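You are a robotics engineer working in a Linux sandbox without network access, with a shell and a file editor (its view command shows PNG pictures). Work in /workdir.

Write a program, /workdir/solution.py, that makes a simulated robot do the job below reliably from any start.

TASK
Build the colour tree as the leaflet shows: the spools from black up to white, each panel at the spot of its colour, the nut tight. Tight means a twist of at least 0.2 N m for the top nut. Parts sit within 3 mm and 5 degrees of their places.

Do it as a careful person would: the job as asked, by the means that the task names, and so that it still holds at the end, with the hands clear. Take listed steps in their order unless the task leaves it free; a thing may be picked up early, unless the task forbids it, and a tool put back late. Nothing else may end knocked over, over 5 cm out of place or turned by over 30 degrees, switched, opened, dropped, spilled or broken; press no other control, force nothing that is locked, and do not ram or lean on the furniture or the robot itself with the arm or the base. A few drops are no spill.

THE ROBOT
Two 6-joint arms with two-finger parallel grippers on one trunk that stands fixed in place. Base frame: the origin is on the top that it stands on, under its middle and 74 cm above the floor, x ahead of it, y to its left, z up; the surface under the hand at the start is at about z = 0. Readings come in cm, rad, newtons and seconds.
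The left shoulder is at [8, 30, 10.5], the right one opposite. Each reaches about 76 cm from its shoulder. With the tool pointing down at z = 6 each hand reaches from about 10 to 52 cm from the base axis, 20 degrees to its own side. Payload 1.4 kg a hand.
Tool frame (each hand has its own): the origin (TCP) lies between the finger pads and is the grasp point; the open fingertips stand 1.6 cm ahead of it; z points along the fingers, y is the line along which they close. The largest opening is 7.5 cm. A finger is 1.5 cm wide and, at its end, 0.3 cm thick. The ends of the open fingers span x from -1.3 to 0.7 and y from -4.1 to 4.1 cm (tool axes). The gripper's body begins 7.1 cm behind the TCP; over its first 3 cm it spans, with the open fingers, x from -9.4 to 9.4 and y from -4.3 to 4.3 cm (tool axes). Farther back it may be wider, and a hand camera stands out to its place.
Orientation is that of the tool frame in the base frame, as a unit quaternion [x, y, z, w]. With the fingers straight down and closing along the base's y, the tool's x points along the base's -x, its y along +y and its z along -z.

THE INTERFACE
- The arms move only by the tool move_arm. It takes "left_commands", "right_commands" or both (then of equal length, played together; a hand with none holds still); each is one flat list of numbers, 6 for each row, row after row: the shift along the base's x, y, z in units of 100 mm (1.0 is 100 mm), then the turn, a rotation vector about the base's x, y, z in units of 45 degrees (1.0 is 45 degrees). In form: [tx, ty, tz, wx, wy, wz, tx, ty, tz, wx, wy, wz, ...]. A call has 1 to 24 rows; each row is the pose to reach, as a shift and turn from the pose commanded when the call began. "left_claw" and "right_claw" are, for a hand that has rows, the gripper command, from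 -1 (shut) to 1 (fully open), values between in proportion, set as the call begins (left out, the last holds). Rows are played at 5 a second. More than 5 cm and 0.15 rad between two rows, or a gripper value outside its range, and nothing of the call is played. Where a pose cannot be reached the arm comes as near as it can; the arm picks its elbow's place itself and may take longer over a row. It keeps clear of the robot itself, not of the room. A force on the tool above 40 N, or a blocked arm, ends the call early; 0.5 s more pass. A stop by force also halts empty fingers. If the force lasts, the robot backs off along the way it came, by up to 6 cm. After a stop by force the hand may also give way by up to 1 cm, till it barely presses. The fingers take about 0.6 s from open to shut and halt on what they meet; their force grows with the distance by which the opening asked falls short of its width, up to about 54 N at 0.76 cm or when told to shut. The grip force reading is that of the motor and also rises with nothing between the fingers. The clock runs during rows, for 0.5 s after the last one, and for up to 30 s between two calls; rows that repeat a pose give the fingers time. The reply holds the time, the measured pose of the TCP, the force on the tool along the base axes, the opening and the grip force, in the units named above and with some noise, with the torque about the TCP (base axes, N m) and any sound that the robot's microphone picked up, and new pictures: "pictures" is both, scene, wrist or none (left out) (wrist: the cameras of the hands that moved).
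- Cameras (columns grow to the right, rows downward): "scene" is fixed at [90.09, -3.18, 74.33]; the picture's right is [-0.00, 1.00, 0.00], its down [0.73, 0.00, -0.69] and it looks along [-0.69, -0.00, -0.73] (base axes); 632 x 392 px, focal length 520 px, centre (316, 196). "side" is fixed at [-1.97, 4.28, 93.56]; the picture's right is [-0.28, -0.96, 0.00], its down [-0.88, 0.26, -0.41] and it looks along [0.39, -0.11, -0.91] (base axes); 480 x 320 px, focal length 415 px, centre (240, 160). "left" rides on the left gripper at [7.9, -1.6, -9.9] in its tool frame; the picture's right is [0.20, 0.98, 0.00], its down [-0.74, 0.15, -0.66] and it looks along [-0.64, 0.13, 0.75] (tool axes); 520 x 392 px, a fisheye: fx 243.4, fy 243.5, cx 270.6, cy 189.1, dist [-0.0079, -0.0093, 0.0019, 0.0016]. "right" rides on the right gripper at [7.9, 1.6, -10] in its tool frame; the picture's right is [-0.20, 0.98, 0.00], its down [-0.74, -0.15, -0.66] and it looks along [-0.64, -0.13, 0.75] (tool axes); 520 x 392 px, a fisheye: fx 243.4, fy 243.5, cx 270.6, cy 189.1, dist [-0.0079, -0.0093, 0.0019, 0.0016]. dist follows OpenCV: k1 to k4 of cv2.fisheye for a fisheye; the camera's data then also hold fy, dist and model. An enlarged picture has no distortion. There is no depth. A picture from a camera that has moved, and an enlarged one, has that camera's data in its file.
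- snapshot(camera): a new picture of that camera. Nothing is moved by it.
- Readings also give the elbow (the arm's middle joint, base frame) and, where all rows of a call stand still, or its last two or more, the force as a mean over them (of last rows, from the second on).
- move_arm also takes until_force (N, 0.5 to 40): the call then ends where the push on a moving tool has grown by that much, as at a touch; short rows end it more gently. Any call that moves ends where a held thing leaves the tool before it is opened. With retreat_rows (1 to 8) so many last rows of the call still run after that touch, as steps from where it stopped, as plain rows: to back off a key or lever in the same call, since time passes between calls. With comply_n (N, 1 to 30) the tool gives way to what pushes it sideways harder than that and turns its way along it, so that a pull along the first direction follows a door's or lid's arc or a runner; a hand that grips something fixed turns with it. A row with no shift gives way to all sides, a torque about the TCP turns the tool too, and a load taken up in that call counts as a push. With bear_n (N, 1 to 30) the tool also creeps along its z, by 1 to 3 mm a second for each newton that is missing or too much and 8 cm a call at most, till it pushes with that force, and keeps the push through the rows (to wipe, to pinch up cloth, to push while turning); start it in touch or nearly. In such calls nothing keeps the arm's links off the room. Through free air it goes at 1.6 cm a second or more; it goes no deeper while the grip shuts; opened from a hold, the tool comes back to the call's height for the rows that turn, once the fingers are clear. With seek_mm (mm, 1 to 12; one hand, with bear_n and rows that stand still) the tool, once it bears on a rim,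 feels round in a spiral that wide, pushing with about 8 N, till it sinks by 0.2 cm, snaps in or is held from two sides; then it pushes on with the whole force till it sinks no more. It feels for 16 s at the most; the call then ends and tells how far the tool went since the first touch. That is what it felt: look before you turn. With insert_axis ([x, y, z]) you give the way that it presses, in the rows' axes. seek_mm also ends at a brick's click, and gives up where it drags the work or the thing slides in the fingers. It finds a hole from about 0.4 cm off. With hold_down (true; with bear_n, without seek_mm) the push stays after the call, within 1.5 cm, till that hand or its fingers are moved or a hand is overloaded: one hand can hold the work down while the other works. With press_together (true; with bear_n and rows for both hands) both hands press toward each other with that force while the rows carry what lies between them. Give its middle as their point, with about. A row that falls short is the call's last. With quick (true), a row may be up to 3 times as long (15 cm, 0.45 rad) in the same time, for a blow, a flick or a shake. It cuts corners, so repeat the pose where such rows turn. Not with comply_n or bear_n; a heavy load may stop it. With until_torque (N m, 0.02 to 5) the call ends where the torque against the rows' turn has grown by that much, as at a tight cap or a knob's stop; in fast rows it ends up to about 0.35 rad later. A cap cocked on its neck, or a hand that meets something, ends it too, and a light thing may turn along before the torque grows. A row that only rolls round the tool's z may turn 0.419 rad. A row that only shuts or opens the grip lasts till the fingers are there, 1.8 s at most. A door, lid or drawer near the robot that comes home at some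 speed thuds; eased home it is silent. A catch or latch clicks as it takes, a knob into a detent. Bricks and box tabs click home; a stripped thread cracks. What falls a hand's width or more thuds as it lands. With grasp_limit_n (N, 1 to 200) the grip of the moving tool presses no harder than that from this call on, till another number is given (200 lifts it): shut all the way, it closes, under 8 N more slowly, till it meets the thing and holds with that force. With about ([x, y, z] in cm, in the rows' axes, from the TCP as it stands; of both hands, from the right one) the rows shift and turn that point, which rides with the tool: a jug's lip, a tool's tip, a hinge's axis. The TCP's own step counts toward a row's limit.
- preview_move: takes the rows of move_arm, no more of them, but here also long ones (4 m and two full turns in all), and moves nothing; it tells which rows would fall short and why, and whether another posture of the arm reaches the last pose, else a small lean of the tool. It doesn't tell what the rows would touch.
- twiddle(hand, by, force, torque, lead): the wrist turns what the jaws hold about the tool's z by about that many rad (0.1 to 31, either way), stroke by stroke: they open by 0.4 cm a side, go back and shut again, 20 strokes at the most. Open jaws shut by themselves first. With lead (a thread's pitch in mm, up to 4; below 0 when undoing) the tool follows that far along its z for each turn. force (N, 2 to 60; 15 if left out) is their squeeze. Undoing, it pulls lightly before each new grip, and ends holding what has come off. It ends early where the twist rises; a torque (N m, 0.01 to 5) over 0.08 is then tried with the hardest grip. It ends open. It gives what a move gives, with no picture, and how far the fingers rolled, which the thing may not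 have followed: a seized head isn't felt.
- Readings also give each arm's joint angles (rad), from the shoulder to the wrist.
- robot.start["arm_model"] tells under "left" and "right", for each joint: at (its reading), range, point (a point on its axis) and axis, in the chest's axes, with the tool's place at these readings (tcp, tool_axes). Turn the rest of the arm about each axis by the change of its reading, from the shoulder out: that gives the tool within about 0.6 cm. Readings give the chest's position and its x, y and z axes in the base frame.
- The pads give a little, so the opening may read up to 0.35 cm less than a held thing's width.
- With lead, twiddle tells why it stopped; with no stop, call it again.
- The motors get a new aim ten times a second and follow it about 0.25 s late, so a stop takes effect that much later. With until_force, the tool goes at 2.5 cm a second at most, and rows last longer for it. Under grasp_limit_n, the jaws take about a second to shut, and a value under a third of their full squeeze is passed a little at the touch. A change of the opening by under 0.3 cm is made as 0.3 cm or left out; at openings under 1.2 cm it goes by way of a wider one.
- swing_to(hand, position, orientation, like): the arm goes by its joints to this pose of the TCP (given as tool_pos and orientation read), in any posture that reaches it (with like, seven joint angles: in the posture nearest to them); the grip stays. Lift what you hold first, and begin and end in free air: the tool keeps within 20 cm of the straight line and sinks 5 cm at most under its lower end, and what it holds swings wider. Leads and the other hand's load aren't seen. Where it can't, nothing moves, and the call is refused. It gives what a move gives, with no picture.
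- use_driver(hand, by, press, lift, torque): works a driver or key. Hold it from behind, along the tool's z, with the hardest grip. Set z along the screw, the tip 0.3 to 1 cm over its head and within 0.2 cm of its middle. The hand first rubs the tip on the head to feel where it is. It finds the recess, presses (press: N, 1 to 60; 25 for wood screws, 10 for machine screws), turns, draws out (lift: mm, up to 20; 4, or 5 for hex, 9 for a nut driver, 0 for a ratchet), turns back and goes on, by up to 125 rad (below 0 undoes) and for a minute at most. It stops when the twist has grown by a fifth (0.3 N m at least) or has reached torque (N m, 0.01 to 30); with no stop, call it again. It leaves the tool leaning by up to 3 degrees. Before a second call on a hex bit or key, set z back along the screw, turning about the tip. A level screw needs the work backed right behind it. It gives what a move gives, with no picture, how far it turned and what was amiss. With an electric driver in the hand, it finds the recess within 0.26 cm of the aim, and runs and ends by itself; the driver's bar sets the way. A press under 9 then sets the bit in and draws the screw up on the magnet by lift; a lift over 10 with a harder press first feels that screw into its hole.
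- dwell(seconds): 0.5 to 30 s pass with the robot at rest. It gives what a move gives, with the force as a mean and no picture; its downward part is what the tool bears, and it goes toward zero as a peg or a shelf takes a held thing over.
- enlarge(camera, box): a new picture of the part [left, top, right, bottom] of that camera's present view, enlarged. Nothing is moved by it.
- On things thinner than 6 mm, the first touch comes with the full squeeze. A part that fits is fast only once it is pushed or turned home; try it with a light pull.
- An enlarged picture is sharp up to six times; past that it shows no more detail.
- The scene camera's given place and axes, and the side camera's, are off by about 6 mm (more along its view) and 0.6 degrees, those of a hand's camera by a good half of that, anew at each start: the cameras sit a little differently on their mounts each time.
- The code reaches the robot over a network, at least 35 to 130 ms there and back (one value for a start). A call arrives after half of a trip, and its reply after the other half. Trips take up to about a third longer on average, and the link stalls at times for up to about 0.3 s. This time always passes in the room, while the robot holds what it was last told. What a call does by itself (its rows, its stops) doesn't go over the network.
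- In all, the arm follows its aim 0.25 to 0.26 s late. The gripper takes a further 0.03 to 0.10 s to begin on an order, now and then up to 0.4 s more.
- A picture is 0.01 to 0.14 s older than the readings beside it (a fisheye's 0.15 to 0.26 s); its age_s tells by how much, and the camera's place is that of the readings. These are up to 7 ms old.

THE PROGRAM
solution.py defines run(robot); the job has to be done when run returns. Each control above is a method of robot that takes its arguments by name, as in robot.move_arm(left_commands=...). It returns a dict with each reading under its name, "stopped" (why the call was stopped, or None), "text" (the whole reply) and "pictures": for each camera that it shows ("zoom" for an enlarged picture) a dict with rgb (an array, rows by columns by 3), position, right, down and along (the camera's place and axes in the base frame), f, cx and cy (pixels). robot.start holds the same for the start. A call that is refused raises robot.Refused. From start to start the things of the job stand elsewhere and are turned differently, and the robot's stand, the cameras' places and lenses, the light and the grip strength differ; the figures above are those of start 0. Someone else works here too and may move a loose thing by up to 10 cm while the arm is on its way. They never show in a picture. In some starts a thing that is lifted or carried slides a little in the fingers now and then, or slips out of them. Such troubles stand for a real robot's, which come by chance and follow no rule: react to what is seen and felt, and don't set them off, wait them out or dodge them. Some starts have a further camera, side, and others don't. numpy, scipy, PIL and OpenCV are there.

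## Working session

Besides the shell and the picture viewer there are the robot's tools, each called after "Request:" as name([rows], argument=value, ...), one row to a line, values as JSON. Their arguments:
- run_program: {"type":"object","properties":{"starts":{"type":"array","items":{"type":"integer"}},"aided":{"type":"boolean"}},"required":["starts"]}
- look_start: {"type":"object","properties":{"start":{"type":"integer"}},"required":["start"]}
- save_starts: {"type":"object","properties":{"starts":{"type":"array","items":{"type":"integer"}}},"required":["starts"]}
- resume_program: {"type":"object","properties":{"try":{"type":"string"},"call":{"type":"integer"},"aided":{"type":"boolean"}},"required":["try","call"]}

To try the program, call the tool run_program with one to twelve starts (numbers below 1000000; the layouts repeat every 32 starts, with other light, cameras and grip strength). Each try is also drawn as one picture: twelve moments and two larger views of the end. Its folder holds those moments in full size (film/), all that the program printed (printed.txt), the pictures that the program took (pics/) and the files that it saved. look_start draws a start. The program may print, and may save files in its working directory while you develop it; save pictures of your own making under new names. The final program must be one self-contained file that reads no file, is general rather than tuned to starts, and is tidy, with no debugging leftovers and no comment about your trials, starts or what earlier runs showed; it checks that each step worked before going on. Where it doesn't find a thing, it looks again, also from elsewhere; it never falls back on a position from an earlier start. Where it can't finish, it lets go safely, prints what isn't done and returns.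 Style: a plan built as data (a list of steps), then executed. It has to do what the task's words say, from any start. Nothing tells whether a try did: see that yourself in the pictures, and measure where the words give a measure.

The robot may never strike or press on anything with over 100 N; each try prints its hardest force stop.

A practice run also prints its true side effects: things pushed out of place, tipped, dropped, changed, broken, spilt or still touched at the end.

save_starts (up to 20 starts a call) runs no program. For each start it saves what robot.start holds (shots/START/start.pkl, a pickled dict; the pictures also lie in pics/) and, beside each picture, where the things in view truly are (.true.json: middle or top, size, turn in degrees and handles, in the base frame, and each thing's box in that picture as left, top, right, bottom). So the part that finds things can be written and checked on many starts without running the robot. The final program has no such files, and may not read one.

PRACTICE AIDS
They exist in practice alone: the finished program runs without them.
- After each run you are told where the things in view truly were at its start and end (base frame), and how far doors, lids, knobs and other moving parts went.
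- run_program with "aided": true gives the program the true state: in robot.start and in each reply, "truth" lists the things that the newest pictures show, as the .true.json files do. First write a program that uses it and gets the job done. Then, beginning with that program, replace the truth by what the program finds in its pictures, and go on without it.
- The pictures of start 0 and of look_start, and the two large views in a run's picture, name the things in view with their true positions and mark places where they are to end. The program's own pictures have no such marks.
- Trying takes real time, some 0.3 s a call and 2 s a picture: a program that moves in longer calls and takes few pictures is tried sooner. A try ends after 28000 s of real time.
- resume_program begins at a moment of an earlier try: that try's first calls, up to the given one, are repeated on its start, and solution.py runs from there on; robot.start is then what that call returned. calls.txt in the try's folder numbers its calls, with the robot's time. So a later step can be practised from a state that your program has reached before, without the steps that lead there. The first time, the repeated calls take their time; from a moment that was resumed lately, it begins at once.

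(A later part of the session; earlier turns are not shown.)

```bash
cd /workdir && cat src/f_arm.py
```

```text
# ---------------------------------------------------------------- cameras and arms

class Trouble(Exception):
    """Something did not go as meant; the step may be tried again."""


class Stopped(Trouble):
    """A move ended early."""


class Cramped(Trouble):
    """No hand has room at a part."""


class Scene:
    """Where the things are believed to be, and the robot's latest readings."""

    def __init__(self, robot):
        self.robot, self.readings = robot, robot.start
        self.lying = {}
        self.found_in, self.stands = {}, []
        self.built = set()
        self.fallen = set()
        self.tried, self.misses = collections.defaultdict(list), collections.Counter()
        self.fixtures = FIXTURES + UNKNOWN + [leaflet_zone(60, -60)]
        self.dice = np.random.default_rng(0)
        self.arms = [Arm(self, side) for side in BASES]
        self.fixed = [Camera(self, name) for name in ('side', 'scene') if name in robot.start['pictures']]

    def other(self, arm):
        return self.arms[arm is self.arms[0]]

    def holder(self, name):
        return next((arm for arm in self.arms if arm.load == name), None)

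    def things(self, without=None):
        """The solids of all that is on the table; without the foot is also without what is on it."""
        left_out = {without} | (self.built if without == 'foot' else set())
        solids = [s for name, T in self.lying.items() if name not in left_out for s in moved(SHAPE[name], T)]
        return solids + self.stands

    def place_of(self, name):
        foot = self.lying['foot']
        return slot_pose(foot, name) if name in COLOURS else shifted(foot, SEAT[name] * Z)

    def placed(self, name):
        """Whether a part was left at its place on the tree, though it may not sit well there."""
        return name in self.lying and norm(gap(self.lying[name], self.place_of(name))[3:5]) < 1.3

    def set_foot(self, T):
        for name in self.built:
            self.lying[name] = T @ inv(self.lying['foot']) @ self.lying[name]
        self.lying['foot'] = T

    def fence(self, *more):
        """Keeps the arms to the part of the table on which the work lies."""
        middle, ys = self.lying['foot'][1, 3], [T[1, 3] for T in self.lying.values()]
        left, right = max(62, max(ys) + 17), min(-62, min(ys) - 17)
        robot = pose(np.mean([gap(arm.base(), arm.nominal)[3:] * (1, 1, 0) for arm in self.arms], 0))
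        self.fixtures = [*moved(FIXTURES, robot), leaflet_zone(middle + 33, middle - 33), *more,
                         box((-20, left, 0), (90, 120, 28)), box((-20, -120, 0), (90, right, 28))]

    def tree(self):
        return tree_model({name: inv(self.lying['foot']) @ self.lying[name] for name in self.built})

    def blockers(self, without=None):
        """All that may hide something from a camera."""
        return self.things(without) + [s for arm in self.arms for s in arm.solids(without)]


class Camera:
    """A fixed camera. The errors of its given place are learned from sightings of the foot."""
    USUAL = np.zeros(6)
    SPREAD = np.r_[[0.8 * DEG] * 3, [1.3] * 3]
    WOBBLE = 0.02, 0.02 * DEG

    def __init__(self, scene, name):
        self.scene, self.name = scene, name
        self.lens = View(scene.robot.start['pictures'][name])
        self.errors = self.USUAL
        self.cov = np.diag(self.SPREAD ** 2)

    def given(self):
        return self.lens.given

    def place(self, errors):
        return nudged(self.given(), errors)

    def aimed(self):
        """The camera's geometry as it stands now, without a new picture."""
        self.lens.T = self.place(self.errors)
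        return self.lens

    def slopes(self, T):
        """How each error would seem to nudge a thing at T."""
        now = self.place(self.errors)
        steps = 1e-4 * np.eye(len(self.errors))
        return np.array([gap(now @ inv(self.place(self.errors + e)) @ T, T) for e in steps]).T / 1e-4

    def doubt(self, T):
        slopes = self.slopes(T)
        return slopes @ self.cov @ slopes.T + doubt(T, *self.WOBBLE, pivot=self.aimed().eye)

    def sight(self, points, name):
        """The share of these points on a part that the camera sees."""
        lens = self.aimed()
        in_view = lens.holds(lens.pixel(points)) & ((points - lens.eye) @ lens.T[:3, 2] > 1)
        return np.mean(in_view & ~hidden(points, lens.eye, self.scene.blockers(name)))

    def picture(self, frame=None):
        """The whole view, or an enlarged part (left, top, right, bottom) of it."""
        if frame is None:
            picture = self.scene.robot.snapshot(camera=self.name)['pictures'][self.name]
        else:
            picture = self.scene.robot.enlarge(camera=self.name, box=[int(v) for v in frame])['pictures']['zoom']
        return View(picture, self.place(self.errors) @ inv(self.given()))

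    def close_up(self, points, border=6):
        """An enlarged picture of the points, or None if they are out of view."""
        lens = self.aimed()
        uv = lens.pixel(points[(points - lens.eye) @ lens.T[:3, 2] > 1])
        if not lens.holds(uv).any():
            return None
        half = np.maximum(np.ptp(uv, axis=0) / 2 + border, lens.size / 14)
        middle = (uv.min(0) + uv.max(0)) / 2
        return self.picture(np.r_[(middle - half).clip(0, lens.size), (middle + half).clip(0, lens.size)])

    def pictures(self, *regions):
        """An enlarged picture of each set of points that is in view."""
        return [view for view in (self.close_up(points, 12) for points in regions) if view]

    def register(self, views):
        """Finds the foot in the views, learns from it, and sets the views true to it."""
        foot = self.scene.lying['foot']
        prior = self.doubt(foot)
        found = fit(views, self.scene.tree(), foot, prior, self.scene.blockers('foot'))
        if found.support < 0.36 or found.count < 60:
            return None
        step, self.cov = learned(self.cov, self.slopes(foot), prior, found, gap(found.T, foot))
        self.errors = self.errors + step
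        self.cov += np.diag((0.02 * self.SPREAD) ** 2)
        for view in views:
            view.T = foot @ inv(found.T) @ view.T
        return found


class Arm(Camera):
    """An arm with its hand camera. Its errors: joint offsets, sag, its base and the camera's mount."""
    USUAL = np.r_[np.radians([0, 0.35, 0, 0, 0, 0,  0, -0.45, -0.15, -0.65, -1.1, -1.5,  0, -1.1, 0]), 0, 0, -0.2, [0] * 6]
    SPREAD = np.r_[np.radians([0.5, 0.5, 0.4, 2.8, 1.6, 2.8,  0.1, 0.15, 0.15, 0.3, 0.3, 0.3,  0.35, 0.4, 1.2]), 2, 1.6, 0.2,
                   [0.3 * DEG] * 3, [0.3] * 3]
    WOBBLE = 0.08, 0.15 * DEG

    def __init__(self, scene, side):
        super().__init__(scene, side)
        self.nominal = pose(BASES[side])
        self.rest = np.array([0.5 * np.sign(self.nominal[1, 3]), -0.6, 1.5, 1.2, 0, 0])
        self.aim = self.reading()
        self.mount = inv(self.aim) @ self.lens.given
        self.camera_y = round(self.mount[1, 3], 1)
        self.load, self.grip, self.span = None, None, None

    # ----- where the arm is

    def reading(self):
        readings = self.scene.readings
        return pose(readings[self.name + '_tool_pos'], Rotation.from_quat(readings[self.name + '_orientation']).as_matrix())

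    def width(self):
        return self.scene.readings[self.name + '_gripper_width']

    def force(self):
        return self.scene.readings[self.name + '_contact_force']

    def strained(self):
        """Whether the hand bears on something."""
        return norm(self.force()) > 11 or norm(gap(self.aim, self.reading())[3:]) > 1.8

    def bias(self, q, errors):
        """By how much the joints lie from their readings: an offset, and a sag under the hand's weight."""
        frames = chain(self.nominal, q)
        hand = frames[-1][..., :3, :] @ [-3, 0, -10, 1]
        levers = np.stack([np.cross(F[..., :3, axis], hand - F[..., :3, 3])[..., 2] for F, axis in zip(frames, AXES)], -1)
        return errors[:6] + errors[6:12] * levers / (0.7 * LEVERS)

    def given(self):
        return self.reading() @ self.mount

    def place(self, errors):
        q = posture(self.nominal, self.reading())
        tool = chain(nudged(self.nominal, errors[12:18]), q + self.bias(q, errors))[-1]
        return tool @ nudged(self.mount, errors[18:])

    def base(self):
        return nudged(self.nominal, self.errors[12:18])

    def joints(self, T=None):
        """The true posture now, or that to which a commanded pose leads."""
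        q = posture(self.nominal, self.reading() if T is None else T)
        return q + self.bias(q, self.errors)

    def tool(self):
        return chain(self.base(), self.joints())[-1]

    def held(self):
        return self.tool() @ self.grip

    def solids(self, without=None, q=None):
        frames = chain(self.base(), self.joints() if q is None else q)
        opening = self.width() + (0.7 if without == self.load and without in RADIUS else 0)
        solids = moved(hand_solids(round(opening, 1), self.camera_y), frames[-1])
        solids += [solid.moved(frames[k]) for k, solid in LINK_SOLIDS] + [CAMERA_BOX.moved(frames[-1] @ self.mount)]
        return solids + (moved(SHAPE[self.load], self.held()) if self.load not in (None, without) else [])

    def pictures(self, *regions):
        return [self.picture()] + super().pictures(*regions)

    # ----- where it can go

    def limits(self):
        low, high = LOW + self.errors[:6].clip(0) + 0.03, HIGH + self.errors[:6].clip(None, 0) - 0.03
        return np.maximum(low, [-2, -0.75, 0.55, -2, -2, -3]), np.minimum(high, [2, 2, 2.8, 2, 2, 3])

    def room(self, q):
        """How far a posture, or each of a stack, lies from the nearest joint limit."""
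        low, high = self.limits()
        return np.minimum(q - low, high - q).min(-1)

    def clearance(self, q, solids, opening=None, cargo=None):
        """The gap to the solids in each posture; cargo is a name with its poses in the tool frame."""
        frames = chain(self.base(), q)
        opening = round(self.width() if opening is None else opening, 1)
        groups = [(frames[k], balls) for k, balls in LINK_BALLS] + [(frames[-1], hand_balls(opening, self.camera_y))]
        if cargo:
            groups.append((frames[-1] @ cargo[1], load_balls(cargo[0])))
        points = np.concatenate([at(T, balls[:, :3]) for T, balls in groups], -2)
        return clearance(points, np.concatenate([balls[:, 3] for _, balls in groups]), solids)

    def surroundings(self):
        return self.scene.things() + self.scene.other(self).solids() + self.scene.fixtures + [TABLE]

    def keep_out(self):
        return moved(KEEP_OUT, self.base() @ inv(self.nominal))

    def allowed(self, near, T):
        """Whether the controller would let the arm travel to the pose `near`, and on to T with room to spare."""
        with contextlib.suppress(Trouble, self.scene.robot.Refused):
            route = self.route(posture(self.base(), near))
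            ends = [posture(self.base(), shifted(end, 0.5 * np.array([X, Y, -X, -Y]))) for end in (T @ pose(-3 * Z), T)]
            aims = self.aims(np.concatenate([route[::-(len(route) // 16 + 1)][::-1], *ends]))
            return 'short' not in self.scene.robot.preview_move(**self.rows(aims))['text']

    # ----- moving

    def aims(self, postures):
        return chain(self.nominal, postures - self.bias(postures, self.errors))[-1]

    def rows(self, aims):
        steps = np.array([gap(T, self.aim) for T in aims])
        for before, w in zip(steps[:, :3], steps[1:, :3]):
            w -= 2 * np.pi * unit(w) * (norm(w - before) > 4)
        return {self.name + '_commands': np.c_[steps[:, 3:] / 10, steps[:, :3] / (45 * DEG)].ravel().tolist()}

    def send(self, aims, **options):
        """Plays commanded poses, with further ones between those that lie too far apart."""
        aims = [T for A, B in zip([self.aim, *aims], aims) for T in between(A, B, 4.5, 0.14)]
        for first in range(0, len(aims), 24):
            before, part = self.aim, aims[first:first + 24]
            reply = self.scene.readings = self.scene.robot.move_arm(**self.rows(part), **options)
            self.aim = self.reading()
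            if reply['stopped']:
                raise Stopped(f"the {self.name} arm was {reply['stopped']}")
            if 'out of reach' in reply['text']:
                self.retrace([before, *part])
                raise Trouble(f'the {self.name} arm fell short')
            self.aim = part[-1]

    def retrace(self, trail):
        """Steps back along the trail in a single row, as the controller may bar the pose where an arm fell short."""
        for T in [T for T in trail if norm(gap(T, self.aim) * [32, 32, 32, 1, 1, 1]) < 4.5][:1]:
            self.scene.readings = self.scene.robot.move_arm(**self.rows([T, T]))
            self.aim = self.reading() if 'out of reach' in self.scene.readings['text'] else T

    def play(self, postures, rest=1, **options):
        self.send(self.aims(np.concatenate([postures] + [postures[-1:]] * rest)), **options)

    def slide(self, aim, heights):
        self.send([shifted(aim, z * Z) for z in heights])

    def pause(self):
        self.send([self.aim])

    def jaws(self, opening, **options):
        self.send([self.aim] * 2, **{self.name + '_claw': 2 * min(opening / FULL_OPENING, 1) - 1}, **options)
        return self.width()

    def glide(self, T, step=1.0, keep=1.0, **options):
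        """Moves the tool straight to T. The command keeps this share of its present lead over the arm."""
        lead = self.joints(self.aim) - self.joints()
        q = posture(self.base(), between(self.tool(), T, step, min(0.11, step / 12)))
        if self.room(q[-1]) < -0.03:
            raise Trouble(f'the {self.name} arm cannot reach')
        self.play(q + lead * np.linspace(1, keep, len(q) + 1)[1:, None], **options)

    def settle(self, T, within, angle=1.0 * DEG):
        """Corrects until the tool is at T, or until it meets something just short of it."""
        for _ in range(5):
            now = self.tool()
            miss, askew = gap(T, now)[3:], norm(gap(T, now)[:3]) > angle
            if norm(miss) < within and not askew:
                return
            self.glide(T if askew else shifted(now, miss))
            if self.strained():
                self.glide(self.tool(), keep=0.4)
                if norm(gap(T, self.tool())[3:]) > 0.8:
                    raise Trouble(f'something is in the way of the {self.name} hand')
                return

    def route(self, goal, margin=2.5):
        """Postures that lead to a goal clear of everything, and lie closer together where it is narrow."""
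        if self.room(goal) < -0.03:
            raise Trouble(f'the {self.name} arm cannot reach')
        start, solids, barred = self.joints(), self.surroundings(), self.keep_out()
        cargo = self.load and (self.load, self.grip)
        ends = self.clearance(np.array([start, goal]), solids, cargo=cargo)
        least = self.clearance(np.array([start, goal]), barred).min() - 0.3
        for wide in (margin, margin / 2, 0.6):
            def free(q):
                away = norm((q[:, None] - [start, goal]) * LEVERS, axis=-1)
                need = np.minimum(wide, (ends - 0.2 + 0.06 * (wide - 0.5) * away).min(-1))
                return (self.clearance(q, solids, cargo=cargo) > need) & (self.clearance(q, barred) > min(least, 0.4 * wide))
            path = plan_path(start, goal, free, *self.limits())
            if path:
                break
        else:
            raise Trouble(f'the {self.name} arm has no free path')
        rows = []
        for a, b in zip(path, path[1:]):
            fine = np.linspace(a, b, 60)
            tools = chain(self.base(), fine)[-1]
            steps = np.array([gap(B, A) for A, B in zip(tools, tools[1:])])
            size = np.maximum(norm(steps[:, 3:], axis=1), 30 * norm(steps[:, :3], axis=1))
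            pace = (self.clearance(fine[1:], solids, cargo=cargo) + 0.3).clip(1.0, 3.6)
            clock = np.r_[0, np.cumsum(np.maximum(size / pace, np.abs(b - a).max() / 59 / 0.12))]
            ticks = np.linspace(0, clock[-1], int(clock[-1]) + 2)[1:]
            rows += [a + (b - a) * share for share in np.interp(ticks, clock, np.linspace(0, 1, 60))] + [b]
        return np.array(rows)

    def travel(self, goal, **options):
        self.play(self.route(goal, **options))

    def go(self, T):
        self.travel(posture(self.base(), T))

    def withdraw(self):
        """Draws the open hand away from what is near it, in a few straight legs: backward if it can."""
        scene, T = self.scene, self.tool()
        solids = scene.things() + scene.other(self).solids() + [TABLE]
        least = min(self.clearance(self.joints()[None], self.surroundings())[0] - 0.2, 0.8)
        steps = np.arange(0, 11, 0.7)
        for _ in range(4):
            back = -T[:3, 2]
            ways = unit(np.array([back, Z + 2 * back, Z + back, 2 * Z + back, Z, *BEVELS @ T[:3, :3].T]))
            pitched = np.array([[T @ pose(R=ry(rate * s * DEG)) for s in steps] for rate in (0, -2.5, 2.5)])
            tools = pose(ways[:, None] * steps[:, None]) @ pitched[:, None]
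            q = posture(self.base(), tools)
            free = self.clearance(q, solids)
            clear = np.minimum(free, self.clearance(q, scene.fixtures)) > least
            open_way = np.cumprod((self.room(q) > -0.03) & clear, axis=-1) > 0
            cost = 0.015 * steps + 0.03 * np.arange(len(ways)).clip(0, 8)[:, None] + np.array([0, 0.2, 0.2])[:, None, None]
            worth = free.clip(None, 2.6) + 0.05 * (tools[..., :3, 3] - T[:3, 3]) @ (back + Z) * (free < 2) - cost
            best = np.unravel_index(np.where(open_way, worth, -9).argmax(), worth.shape)
            T = tools[best]
            if best[-1]:
                self.glide(T, 0.8)
            if free[best] > 2 or not best[-1]:
                return

    def parked(self):
        return np.abs(self.joints() - self.rest).max() < 0.15

    def park(self):
        """Draws the hand back and up, out of the other hand's way."""
        if not self.parked():
            self.travel(self.rest)

    def rise(self):
        """Lifts the hand straight up from its start, leaning it outward as far as that needs."""
        T, outward, path = self.tool(), -rz(self.joints()[0]) @ Y, []
        for up in np.arange(1, 15, 1.5):
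            q = posture(self.base(), np.array([shifted(swung(T, a * DEG * outward, T[:3, 3]), up * Z) for a in range(60)]))
            path.append(q[np.argmax(self.room(q) > 0)])
        self.play(np.array(path), rest=0)

    def vantages(self, point, near, far, steep):
        """Free postures in which the hand's camera looks down at the point, and the camera's places."""
        rng, n = self.scene.dice, 30000
        R = Rotation.random(n, rng).as_matrix()
        sight = np.einsum('nij,nj->ni', R, unit(rng.uniform((-0.55, -0.5, 1), (0.55, -0.15, 1), (n, 3))))
        down = sight[:, 2] < -steep
        eyes = point - sight[down] * rng.uniform(near, far, (down.sum(), 1))
        q = posture(self.base(), pose(eyes, R[down]) @ inv(self.mount))
        good = np.flatnonzero(self.room(q) > 0.1)
        if len(good):
            good = good[self.clearance(q[good], self.surroundings(), cargo=self.load and (self.load, self.grip)) > 3.5]
        return q[good], eyes[good]
```

```bash
cd /workdir && cat src/e_find.py src/i_survey.py
```

```text
# ---------------------------------------------------------------- searching the table
# Pictures are redrawn as seen from above, at the heights where a thing shows a feature.
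# A template is a list of (feature, height, points, weight), tried at every place and turn.

GRID, HALF_TABLE, LEAST_WORTH = 0.4, 60, 0.72
PLACES = np.stack(np.meshgrid(np.arange(-4, 60, GRID), np.arange(-76, 76, GRID), indexing='ij'), -1)
# How much lighter and bluer than the table a part's top looks (logarithms), and the spread of each.
LOOK = {'black': (-0.58, 0.21, 0.2, 0.11), 'dark grey': (-0.23, 0.21, 0.15, 0.1), 'middle grey': (0.17, 0.21, 0.15, 0.1),
        'light grey': (0.45, 0.22, 0.17, 0.1), 'white': (0.68, 0.24, 0.2, 0.11), 'disc': (0.48, 0.24, 0.22, 0.11),
        'nut': (0.1, -0.6, 0.5, 0.3), 'foot': (-0.45, 0.25, 0.3, 0.2)}


class Survey:
    """A view with its bird's-eye pictures; what the robot's arms hide in it is left out."""

    def __init__(self, view, arms):
        self.view, self.levels = view, {}
        coarse = np.stack(np.meshgrid(*[np.arange(3, n, 6) for n in view.size]), -1)
        covered = hidden(view.eye + 250 * view.ray(coarse.reshape(-1, 2)), view.eye, arms + FIXTURES)
        covered = cv2.dilate(np.uint8(covered.reshape(coarse.shape[:2])), np.ones((3, 3), np.uint8))
        self.covered = cv2.resize(covered, tuple(view.size), interpolation=cv2.INTER_NEAREST)
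        seen = sum(self.weight(np.insert(PLACES, 2, z, axis=-1)) for z in (0, 8, 16)) > 0
        self.window = next(iter(find_objects(np.uint8(seen))), np.s_[:1, :1])
        rgb, weight = self.level(0.0)
        logs = np.log(rgb + np.float32(5))
        usual = np.median(logs[weight > 0], axis=0) if weight.any() else 0
        step = logs - usual
        plain = np.float32((weight > 0) & (np.ptp(step, axis=-1) < 0.1) & (np.abs(step[..., 1]) < 0.5))[..., None]
        self.table = np.float32(usual + cv2.blur(step * plain, (31, 31)) / (cv2.blur(plain, (31, 31))[..., None] + 0.02))

    def weight(self, points):
        """How much this view counts at each of the points: more where it is sharp and steep."""
        view = self.view
        uv, way = view.pixel(points), view.eye - points
        distance = norm(way, axis=-1)
        seen = view.holds(uv) & (way @ view.T[:3, 2] < 0) & (sample(self.covered, uv) == 0)
        return seen * (view.f[0] / distance / 6).clip(0, 1) * (way[..., 2] / distance * 2.5 - 0.5).clip(0, 1)

    def level(self, z):
        """The picture drawn at this height, with its weights, within the window of the table that it covers."""
        if z not in self.levels:
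            points = np.insert(PLACES[self.window], 2, z, axis=-1)
            self.levels[z] = np.uint8(self.view.colour(self.view.pixel(points))), np.uint8(255 * self.weight(points))
        rgb, weight = self.levels[z]
        return rgb, weight / np.float32(255)

    def shade(self, z):
        """How much lighter and how much bluer than the table each place is."""
        step = np.log(self.level(z)[0] + np.float32(5)) - self.table
        return step.mean(-1), step[..., 2] - step[..., 0]

    def feature(self, name, z):
        """How much each place looks like a kind of part, or like a colour (name, least strength)."""
        if name not in LOOK:
            return (likeness(self.level(z)[0], name[0]) / name[1] * 2.5 - 2).clip(0, 1)
        (light, blue), (light_is, blue_is, light_by, blue_by) = self.shade(z), LOOK[name]
        return np.exp(-0.5 * (((light - light_is) / light_by) ** 2 + ((blue - blue_is) / blue_by) ** 2))


def circles(*radii, centre=(0, 0)):
    a = np.arange(40) * np.pi / 20
    return np.concatenate([np.c_[np.cos(a), np.sin(a)] * r + centre for r in radii])


def round_template(name):
    r, z = RADIUS[name], 1.2 if name == 'nut' else HEIGHT[name]
    return [(name, z, circles(*np.linspace(0.75, r - 0.3, 4)), 1.3), (name, z, circles(r + 0.6, r + 1.1), -1.3),
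            (name, z, circles(0.1), -0.3)]


def sideways_template(name):
    r, z = RADIUS[name], round(1.7 * RADIUS[name], 1)
    return [(name, z, circles(0.3, 0.7), 0.7), (name, z, circles(r + 0.7, r + 1.2), -0.7)]


def foot_template():
    template = [('foot', FOOT_H, circles(3, 4, 5), 0.3), ('foot', FOOT_H, circles(9.5), -0.3)]
    for k, colour in enumerate(COLOURS):
        spot = (rz(k * np.pi / 3) @ X * SPOT_AT)[:2]
        template += [((colour, 0.22), FOOT_H, circles(0.2, 0.45, centre=spot), 0.15),
                     ((colour, 0.22), FOOT_H, circles(1.5, centre=spot), -0.15)]
    return template


def standing_template(colour):
    def strip(x0, x1, y=0.0):
        return np.linspace((x0, y), (x1, y), 30) - (TAB_W / 2, 0)
    tint = colour, TINT[colour][2]
    template = [(tint, 15.5, strip(0, 4), -0.1)]
    for row, cells in enumerate(CELLS[colour]):
        z, end = round(STAND_FLOOR + TAB_H + (row + 0.5) * CELL_H, 1), cells * CELL_W
        template += [(tint, z, strip(0.2, end - 0.2), 0.08 * cells),
                     (tint, z, np.r_[strip(-1.6, -0.4), strip(end + 0.4, end + 1.6)], -0.16),
                     (tint, z, np.r_[strip(0, end, -1.5), strip(0, end, 1.5)], -0.04 * cells)]
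    return template


def flat_template(colour, T):
    points = np.array(list(itertools.product(*[np.arange(-11, 11, 0.3)] * 2, [THICK / 2])))
    outside = clearance(points[:, None], 0, moved(SHAPE[colour], T))
    tint = colour, TINT[colour][2]
    return [(tint, 0.8, points[outside < 0, :2], 1.2), (tint, 0.8, points[abs(outside - 0.9) < 0.5, :2], -1.2)]


def sweep(surveys, template, turns=1, count=6):
    """The best few places and turns of a template on the table, as (score, pose)."""
    maps = {}
    for name, z in {part[:2] for part in template}:
        total, weights = np.zeros((2, *PLACES.shape[:2]), np.float32)
        for survey in surveys:
            weight = survey.level(z)[1]
            total[survey.window] += survey.feature(name, z) * weight
            weights[survey.window] += weight
        maps[name, z] = total / (weights + 0.2)
    half = int(max(norm(part[2], axis=1).max() for part in template) / GRID) + 2
    scores = np.zeros((turns,) + PLACES.shape[:2], np.float32)
    for k, (key, image) in itertools.product(range(turns), maps.items()):
        kernel = np.zeros((2 * half + 1,) * 2, np.float32)
        for _, _, points, weight in (part for part in template if part[:2] == key):
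            cells = np.rint(points @ rz(2 * np.pi * k / turns)[:2, :2].T / GRID).astype(int) + half
            np.add.at(kernel, tuple(cells.T), weight / len(points))
        scores[k] += cv2.filter2D(image, -1, kernel, borderType=cv2.BORDER_CONSTANT)
    best = np.argwhere((scores >= maximum_filter(scores, (turns // 4 + 1, 11, 11), mode='wrap')) & (scores > 0.1))
    best = best[np.argsort(-scores[tuple(best.T)])[:count]]
    return [(scores[k, i, j], pose((*PLACES[i, j], 0), rz(2 * np.pi * k / turns))) for k, i, j in best]


def examine(surveys, name, T, blockers):
    """Fits a part near T to the pictures that show that place best."""
    middle = at(T, middle_of(name))

    @functools.cache
    def clarity(survey):
        sharpness = min(survey.view.f[0] / norm(survey.view.eye - middle), 20)
        weight = survey.weight(middle[None])[0]
        return weight and weight * sharpness * (1 - hidden(corners(name, T), survey.view.eye, blockers).mean())

    cov, met, count = resting_doubt(name, T, 0.6), 0, 20
    for survey in sorted(filter(clarity, surveys), key=clarity)[:-6:-1]:
        blur = doubt(T, 0.35, 0.5 * DEG, survey.view.eye)
        T, cov, found = refine([survey.view], model_of(name), T, cov, blur, blockers, 1)
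        met, count = met + found.support * found.count, count + found.count
    return Fit(T, cov, met, count)


def best_of(fits):
    return max(fits, key=lambda f: (f.support - 0.4) * f.count)


def propped(name, T, solids):
    """The pose T, tipped and raised as the part would come to rest on the low ones among the solids."""
    balls, middle = load_balls(name), at(T, middle_of(name))
    poses = np.array([swung(T, rz(a * DEG) @ X * tip * DEG, middle) for a in range(0, 360, 15) for tip in range(0, 40, 3)])
    points = at(poses, balls[:, :3])
    lifts = (floor_under(points, solids) + balls[:, 3] - points[..., 2]).max(1)
    return shifted(poses[lifts.argmin()], lifts.min() * Z)


def ways_to_rest(name, fallen):
    """Templates, each with the poses in which a part looks like it. One that has fallen may lie any way up."""
    if name in COLOURS:
        faces = [grounded(name, rx(side * np.pi / 2)) for side in (-1, 1) if fallen]
        return [(standing_template(name), [pose(STAND_FLOOR * Z)]), *((flat_template(name, T), [T]) for T in faces)]
    tilts, headings = RESTS[name] if fallen else (0,), range(0, 360 if name == 'nut' else 180, 30)
    ends = [grounded(name, ry(tilt * DEG)) for tilt in tilts if tilt % 180 == 0]
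    sides = [grounded(name, rz(a * DEG) @ ry(tilt * DEG)) for tilt in tilts if tilt % 180 for a in headings]
    return [(round_template(name), ends), *[(sideways_template(name), sides)] * bool(sides)]


def candidates(surveys, name, blockers, fallen):
    """Poses in which a part may be, each with its worth. A turned part that has fallen may also lie on a stand."""
    floors = (0, STAND_TOP) if fallen and name in RADIUS else (0,)
    turns, count = (48, 4) if name in COLOURS else (1, 10 if fallen or name == 'nut' else 6)
    for floor, (template, rests) in itertools.product(floors, ways_to_rest(name, fallen)):
        raised = [(feature, round(z + floor, 1), *rest) for feature, z, *rest in template]
        for score, T in sweep(surveys, raised, turns, count):
            if name in RADIUS:
                T = shifted(T, floor_under(T[:3, 3], blockers) * Z)
                if abs(T[2, 3] - floor) > 1 or clearance(at(T, [0.7 * Z]), 0, blockers + FIXTURES) < 0.5:
                    continue
            guesses = [T @ rest for rest in rests]
            if name in COLOURS and not standing(guesses[0]):
                guesses.append(propped(name, guesses[0], blockers))
            found = best_of(examine(surveys, name, guess, blockers) for guess in guesses)
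            if name in COLOURS or found.support > 0.36:
                yield found.support + 0.5 * score, found.T


def find_panel(surveys, colour, blockers, fallen):
    return max([(0.55, None), *candidates(surveys, colour, blockers, colour in fallen)], key=lambda pair: pair[0])[1]


def candidates_on_tree(surveys, name, rests, foot, blockers):
    """Poses in which a turned part may have fallen onto the tree, where its shade does not stand out."""
    ledges = [(FOOT_H, 3.2), (FOOT_H, 6), *((SEAT[name], r) for r in dict(disc=(3.4, 4.8), nut=(1.9,)).get(name, ()))]
    for z, r in ledges:
        for a in np.linspace(0, 2 * np.pi, int(1.6 * r + 6), endpoint=False):
            found = best_of(examine(surveys, name, foot @ pose(rz(a) @ X * r + z * Z) @ rest, blockers) for rest in rests)
            if found.support > 0.4:
                found = examine(surveys, name, found.T, blockers)
                yield found.support + 0.2, found.T


# ---------------------------------------------------------------- surveying the table

def record(camera, view):
    return Survey(view, [solid for arm in camera.scene.arms for solid in arm.solids()])


def scan(arm):
    """Takes the hand's camera along an arc above the table, and pauses for each view."""
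    for a in (-1, -0.35, 0.35, 1):
        q = posture(arm.base(), arm.base() @ pose(R=rz(a)) @ pose((24, 0, 13), ry(np.pi - 28 * DEG)))
        if arm.room(q) > 0 and arm.clearance(q[None], arm.surroundings())[0] > 2:
            arm.travel(q)
            yield arm
    arm.park()


def tour(arm, point, stops):
    """Takes the hand's camera to very different postures from which it sees the point, and pauses in each."""
    q, _ = arm.vantages(point, 24, 52, 0.55)
    seen = [arm.joints()]
    for stop in range(min(stops, len(q))):
        novelty = norm(q[:, None] - np.array(seen), axis=-1).min(1)
        seen.append(q[novelty.argmax() if stop else novelty.argmin()])
        arm.travel(seen[-1], margin=3.5)
        yield arm
    arm.park()


def find_foot(scene):
    """Looks for the foot with one camera after another: first where it was, if that is known."""
    known = [scene.lying['foot']] if 'foot' in scene.lying else []
    for camera in itertools.chain(scene.fixed, *map(scan, scene.arms)):
        for guess in known + [T for _, T in sweep([record(camera, camera.picture())], foot_template(), 60, 2)]:
            views = camera.pictures(corners('foot', guess))
            if views:
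                own = doubt(guess, [1.5, 1.5, 0], [0, 0, 4 * DEG])
                T, _, found = refine(views, scene.tree(), guess, own, camera.doubt(guess), scene.blockers('foot'))
                if found.support > (0.4 if known else 0.5) and found.count > 120:
                    if not known or norm(gap(T, known[0]) * [8, 8, 8, 1, 1, 1]) > 0.4:
                        scene.set_foot(T)
                    return
    raise Trouble('the foot is not to be seen')


def photograph(scene):
    """Pictures of the whole table. On the way each camera learns its errors from the foot."""
    foot, surveys = scene.lying['foot'], []
    for camera in itertools.chain(scene.fixed, *(tour(arm, at(foot, 4 * Z), 4) for arm in scene.arms)):
        views = camera.pictures(corners('foot', foot))
        if views and camera.register(views) and camera in scene.arms:
            surveys.append(record(camera, views[0]))
    for camera in scene.fixed:
        tiles = [box((x, y, 0), (x + 28, y + 32, 4)).corners for x in (1, 27) for y in foot[1, 3] + np.arange(-58, 30, 28)]
        surveys += [record(camera, view) for view in [camera.picture(), *camera.pictures(*tiles)]]
    for arm in itertools.chain(*map(scan, scene.arms)):
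        surveys += [record(arm, arm.picture()), record(arm, arm.picture((140, 0, 400, 200)))]
    return surveys


def confirmed(scene, name, options):
    """The best few of the (worth, pose) options for a fallen part, weighed anew by enlarged pictures of each."""
    for worth, T in sorted((option for option in options if option[0] > 0.6), key=lambda option: -option[0])[:6]:
        found = look(scene.fixed, name, T, resting_doubt(name, T, 0.3))
        yield worth + (found.support - 0.5) * (found.count > 40), found.T


def find_on_tree(scene, surveys, name):
    for _, rests in ways_to_rest(name, True):
        options = candidates_on_tree(surveys, name, rests, scene.lying['foot'], scene.things())
        worth, T = max([(0, None), *confirmed(scene, name, options)], key=lambda option: option[0])
        if worth > LEAST_WORTH:
            scene.lying[name] = T
            return


def find_rounds(scene, surveys, names):
    """Finds the turned parts. The spools look alike, so the places are shared out among all."""
    places, worths, poses = [], np.zeros((len(names), 40 * len(names))), {}
    for row, name in enumerate(names):
        options = [(worth, T) for worth, T in candidates(surveys, name, scene.things(), name in scene.fallen)
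                   if abs(T[1, 3] - scene.lying['foot'][1, 3]) < HALF_TABLE]
        for worth, T in confirmed(scene, name, options) if name in scene.fallen else options:
            if worth > LEAST_WORTH:
                middle = at(T, middle_of(name))
                column = next((k for k, p in enumerate(places) if norm(p - middle) < 2), len(places))
                places += [middle] * (column == len(places))
                if worth > worths[row, column]:
                    worths[row, column], poses[row, column] = worth, T
    for row, column in zip(*linear_sum_assignment(-worths)):
        if worths[row, column]:
            scene.lying[names[row]] = poses[row, column]
    for name in scene.fallen.intersection(names).difference(scene.lying):
        find_on_tree(scene, surveys, name)


def find_parts(scene, surveys, names):
    for name in names:
        scene.lying.pop(name, None)
    for colour in (name for name in names if name in COLOURS):
        T = find_panel(surveys, colour, scene.things(), scene.fallen)
        if T is not None:
            scene.lying[colour] = T
    for colour in (name for name in names if name in COLOURS and name in scene.lying and not scene.placed(name)):
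        T = examine(surveys, colour, scene.lying[colour], scene.things(colour)).T
        scene.lying[colour] = shifted(T, max(0, -corners(colour, T)[:, 2].min()) * Z)
        if standing(T):
            scene.found_in[colour] = T
    scene.stands = stands_with(scene.found_in.values())
    find_rounds(scene, surveys, [name for name in names if name in RADIUS])


def survey(scene):
    """Finds the foot and all parts that are still to be built in, looking again from elsewhere for any missing."""
    for arm in scene.arms:
        arm.park()
    find_foot(scene)
    for arm in scene.arms:
        arm.park()
    scene.fence(*UNKNOWN)
    names = [name for name in (*COLOURS, *RADIUS) if name not in scene.built and not scene.holder(name)]
    left_on_tree = {name: scene.lying[name] for name in names if scene.placed(name)}
    surveys = photograph(scene)
    find_parts(scene, surveys, names)
    for x in (18, 38):
        if set(names) <= set(scene.lying):
            break
        scene.fallen |= set(names) - set(scene.lying)
        for y in scene.lying['foot'][1, 3] + np.array([-36, -12, 12, 36]):
            for arm in tour(scene.arms[int(y < 0)], np.array([x, y, 2]), 2):
                surveys += [record(arm, view) for view in arm.pictures(np.array([x, y, 2]) + 13 * BEVELS)]
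        find_parts(scene, surveys, names)
    scene.lying = left_on_tree | scene.lying
    scene.fence()
```

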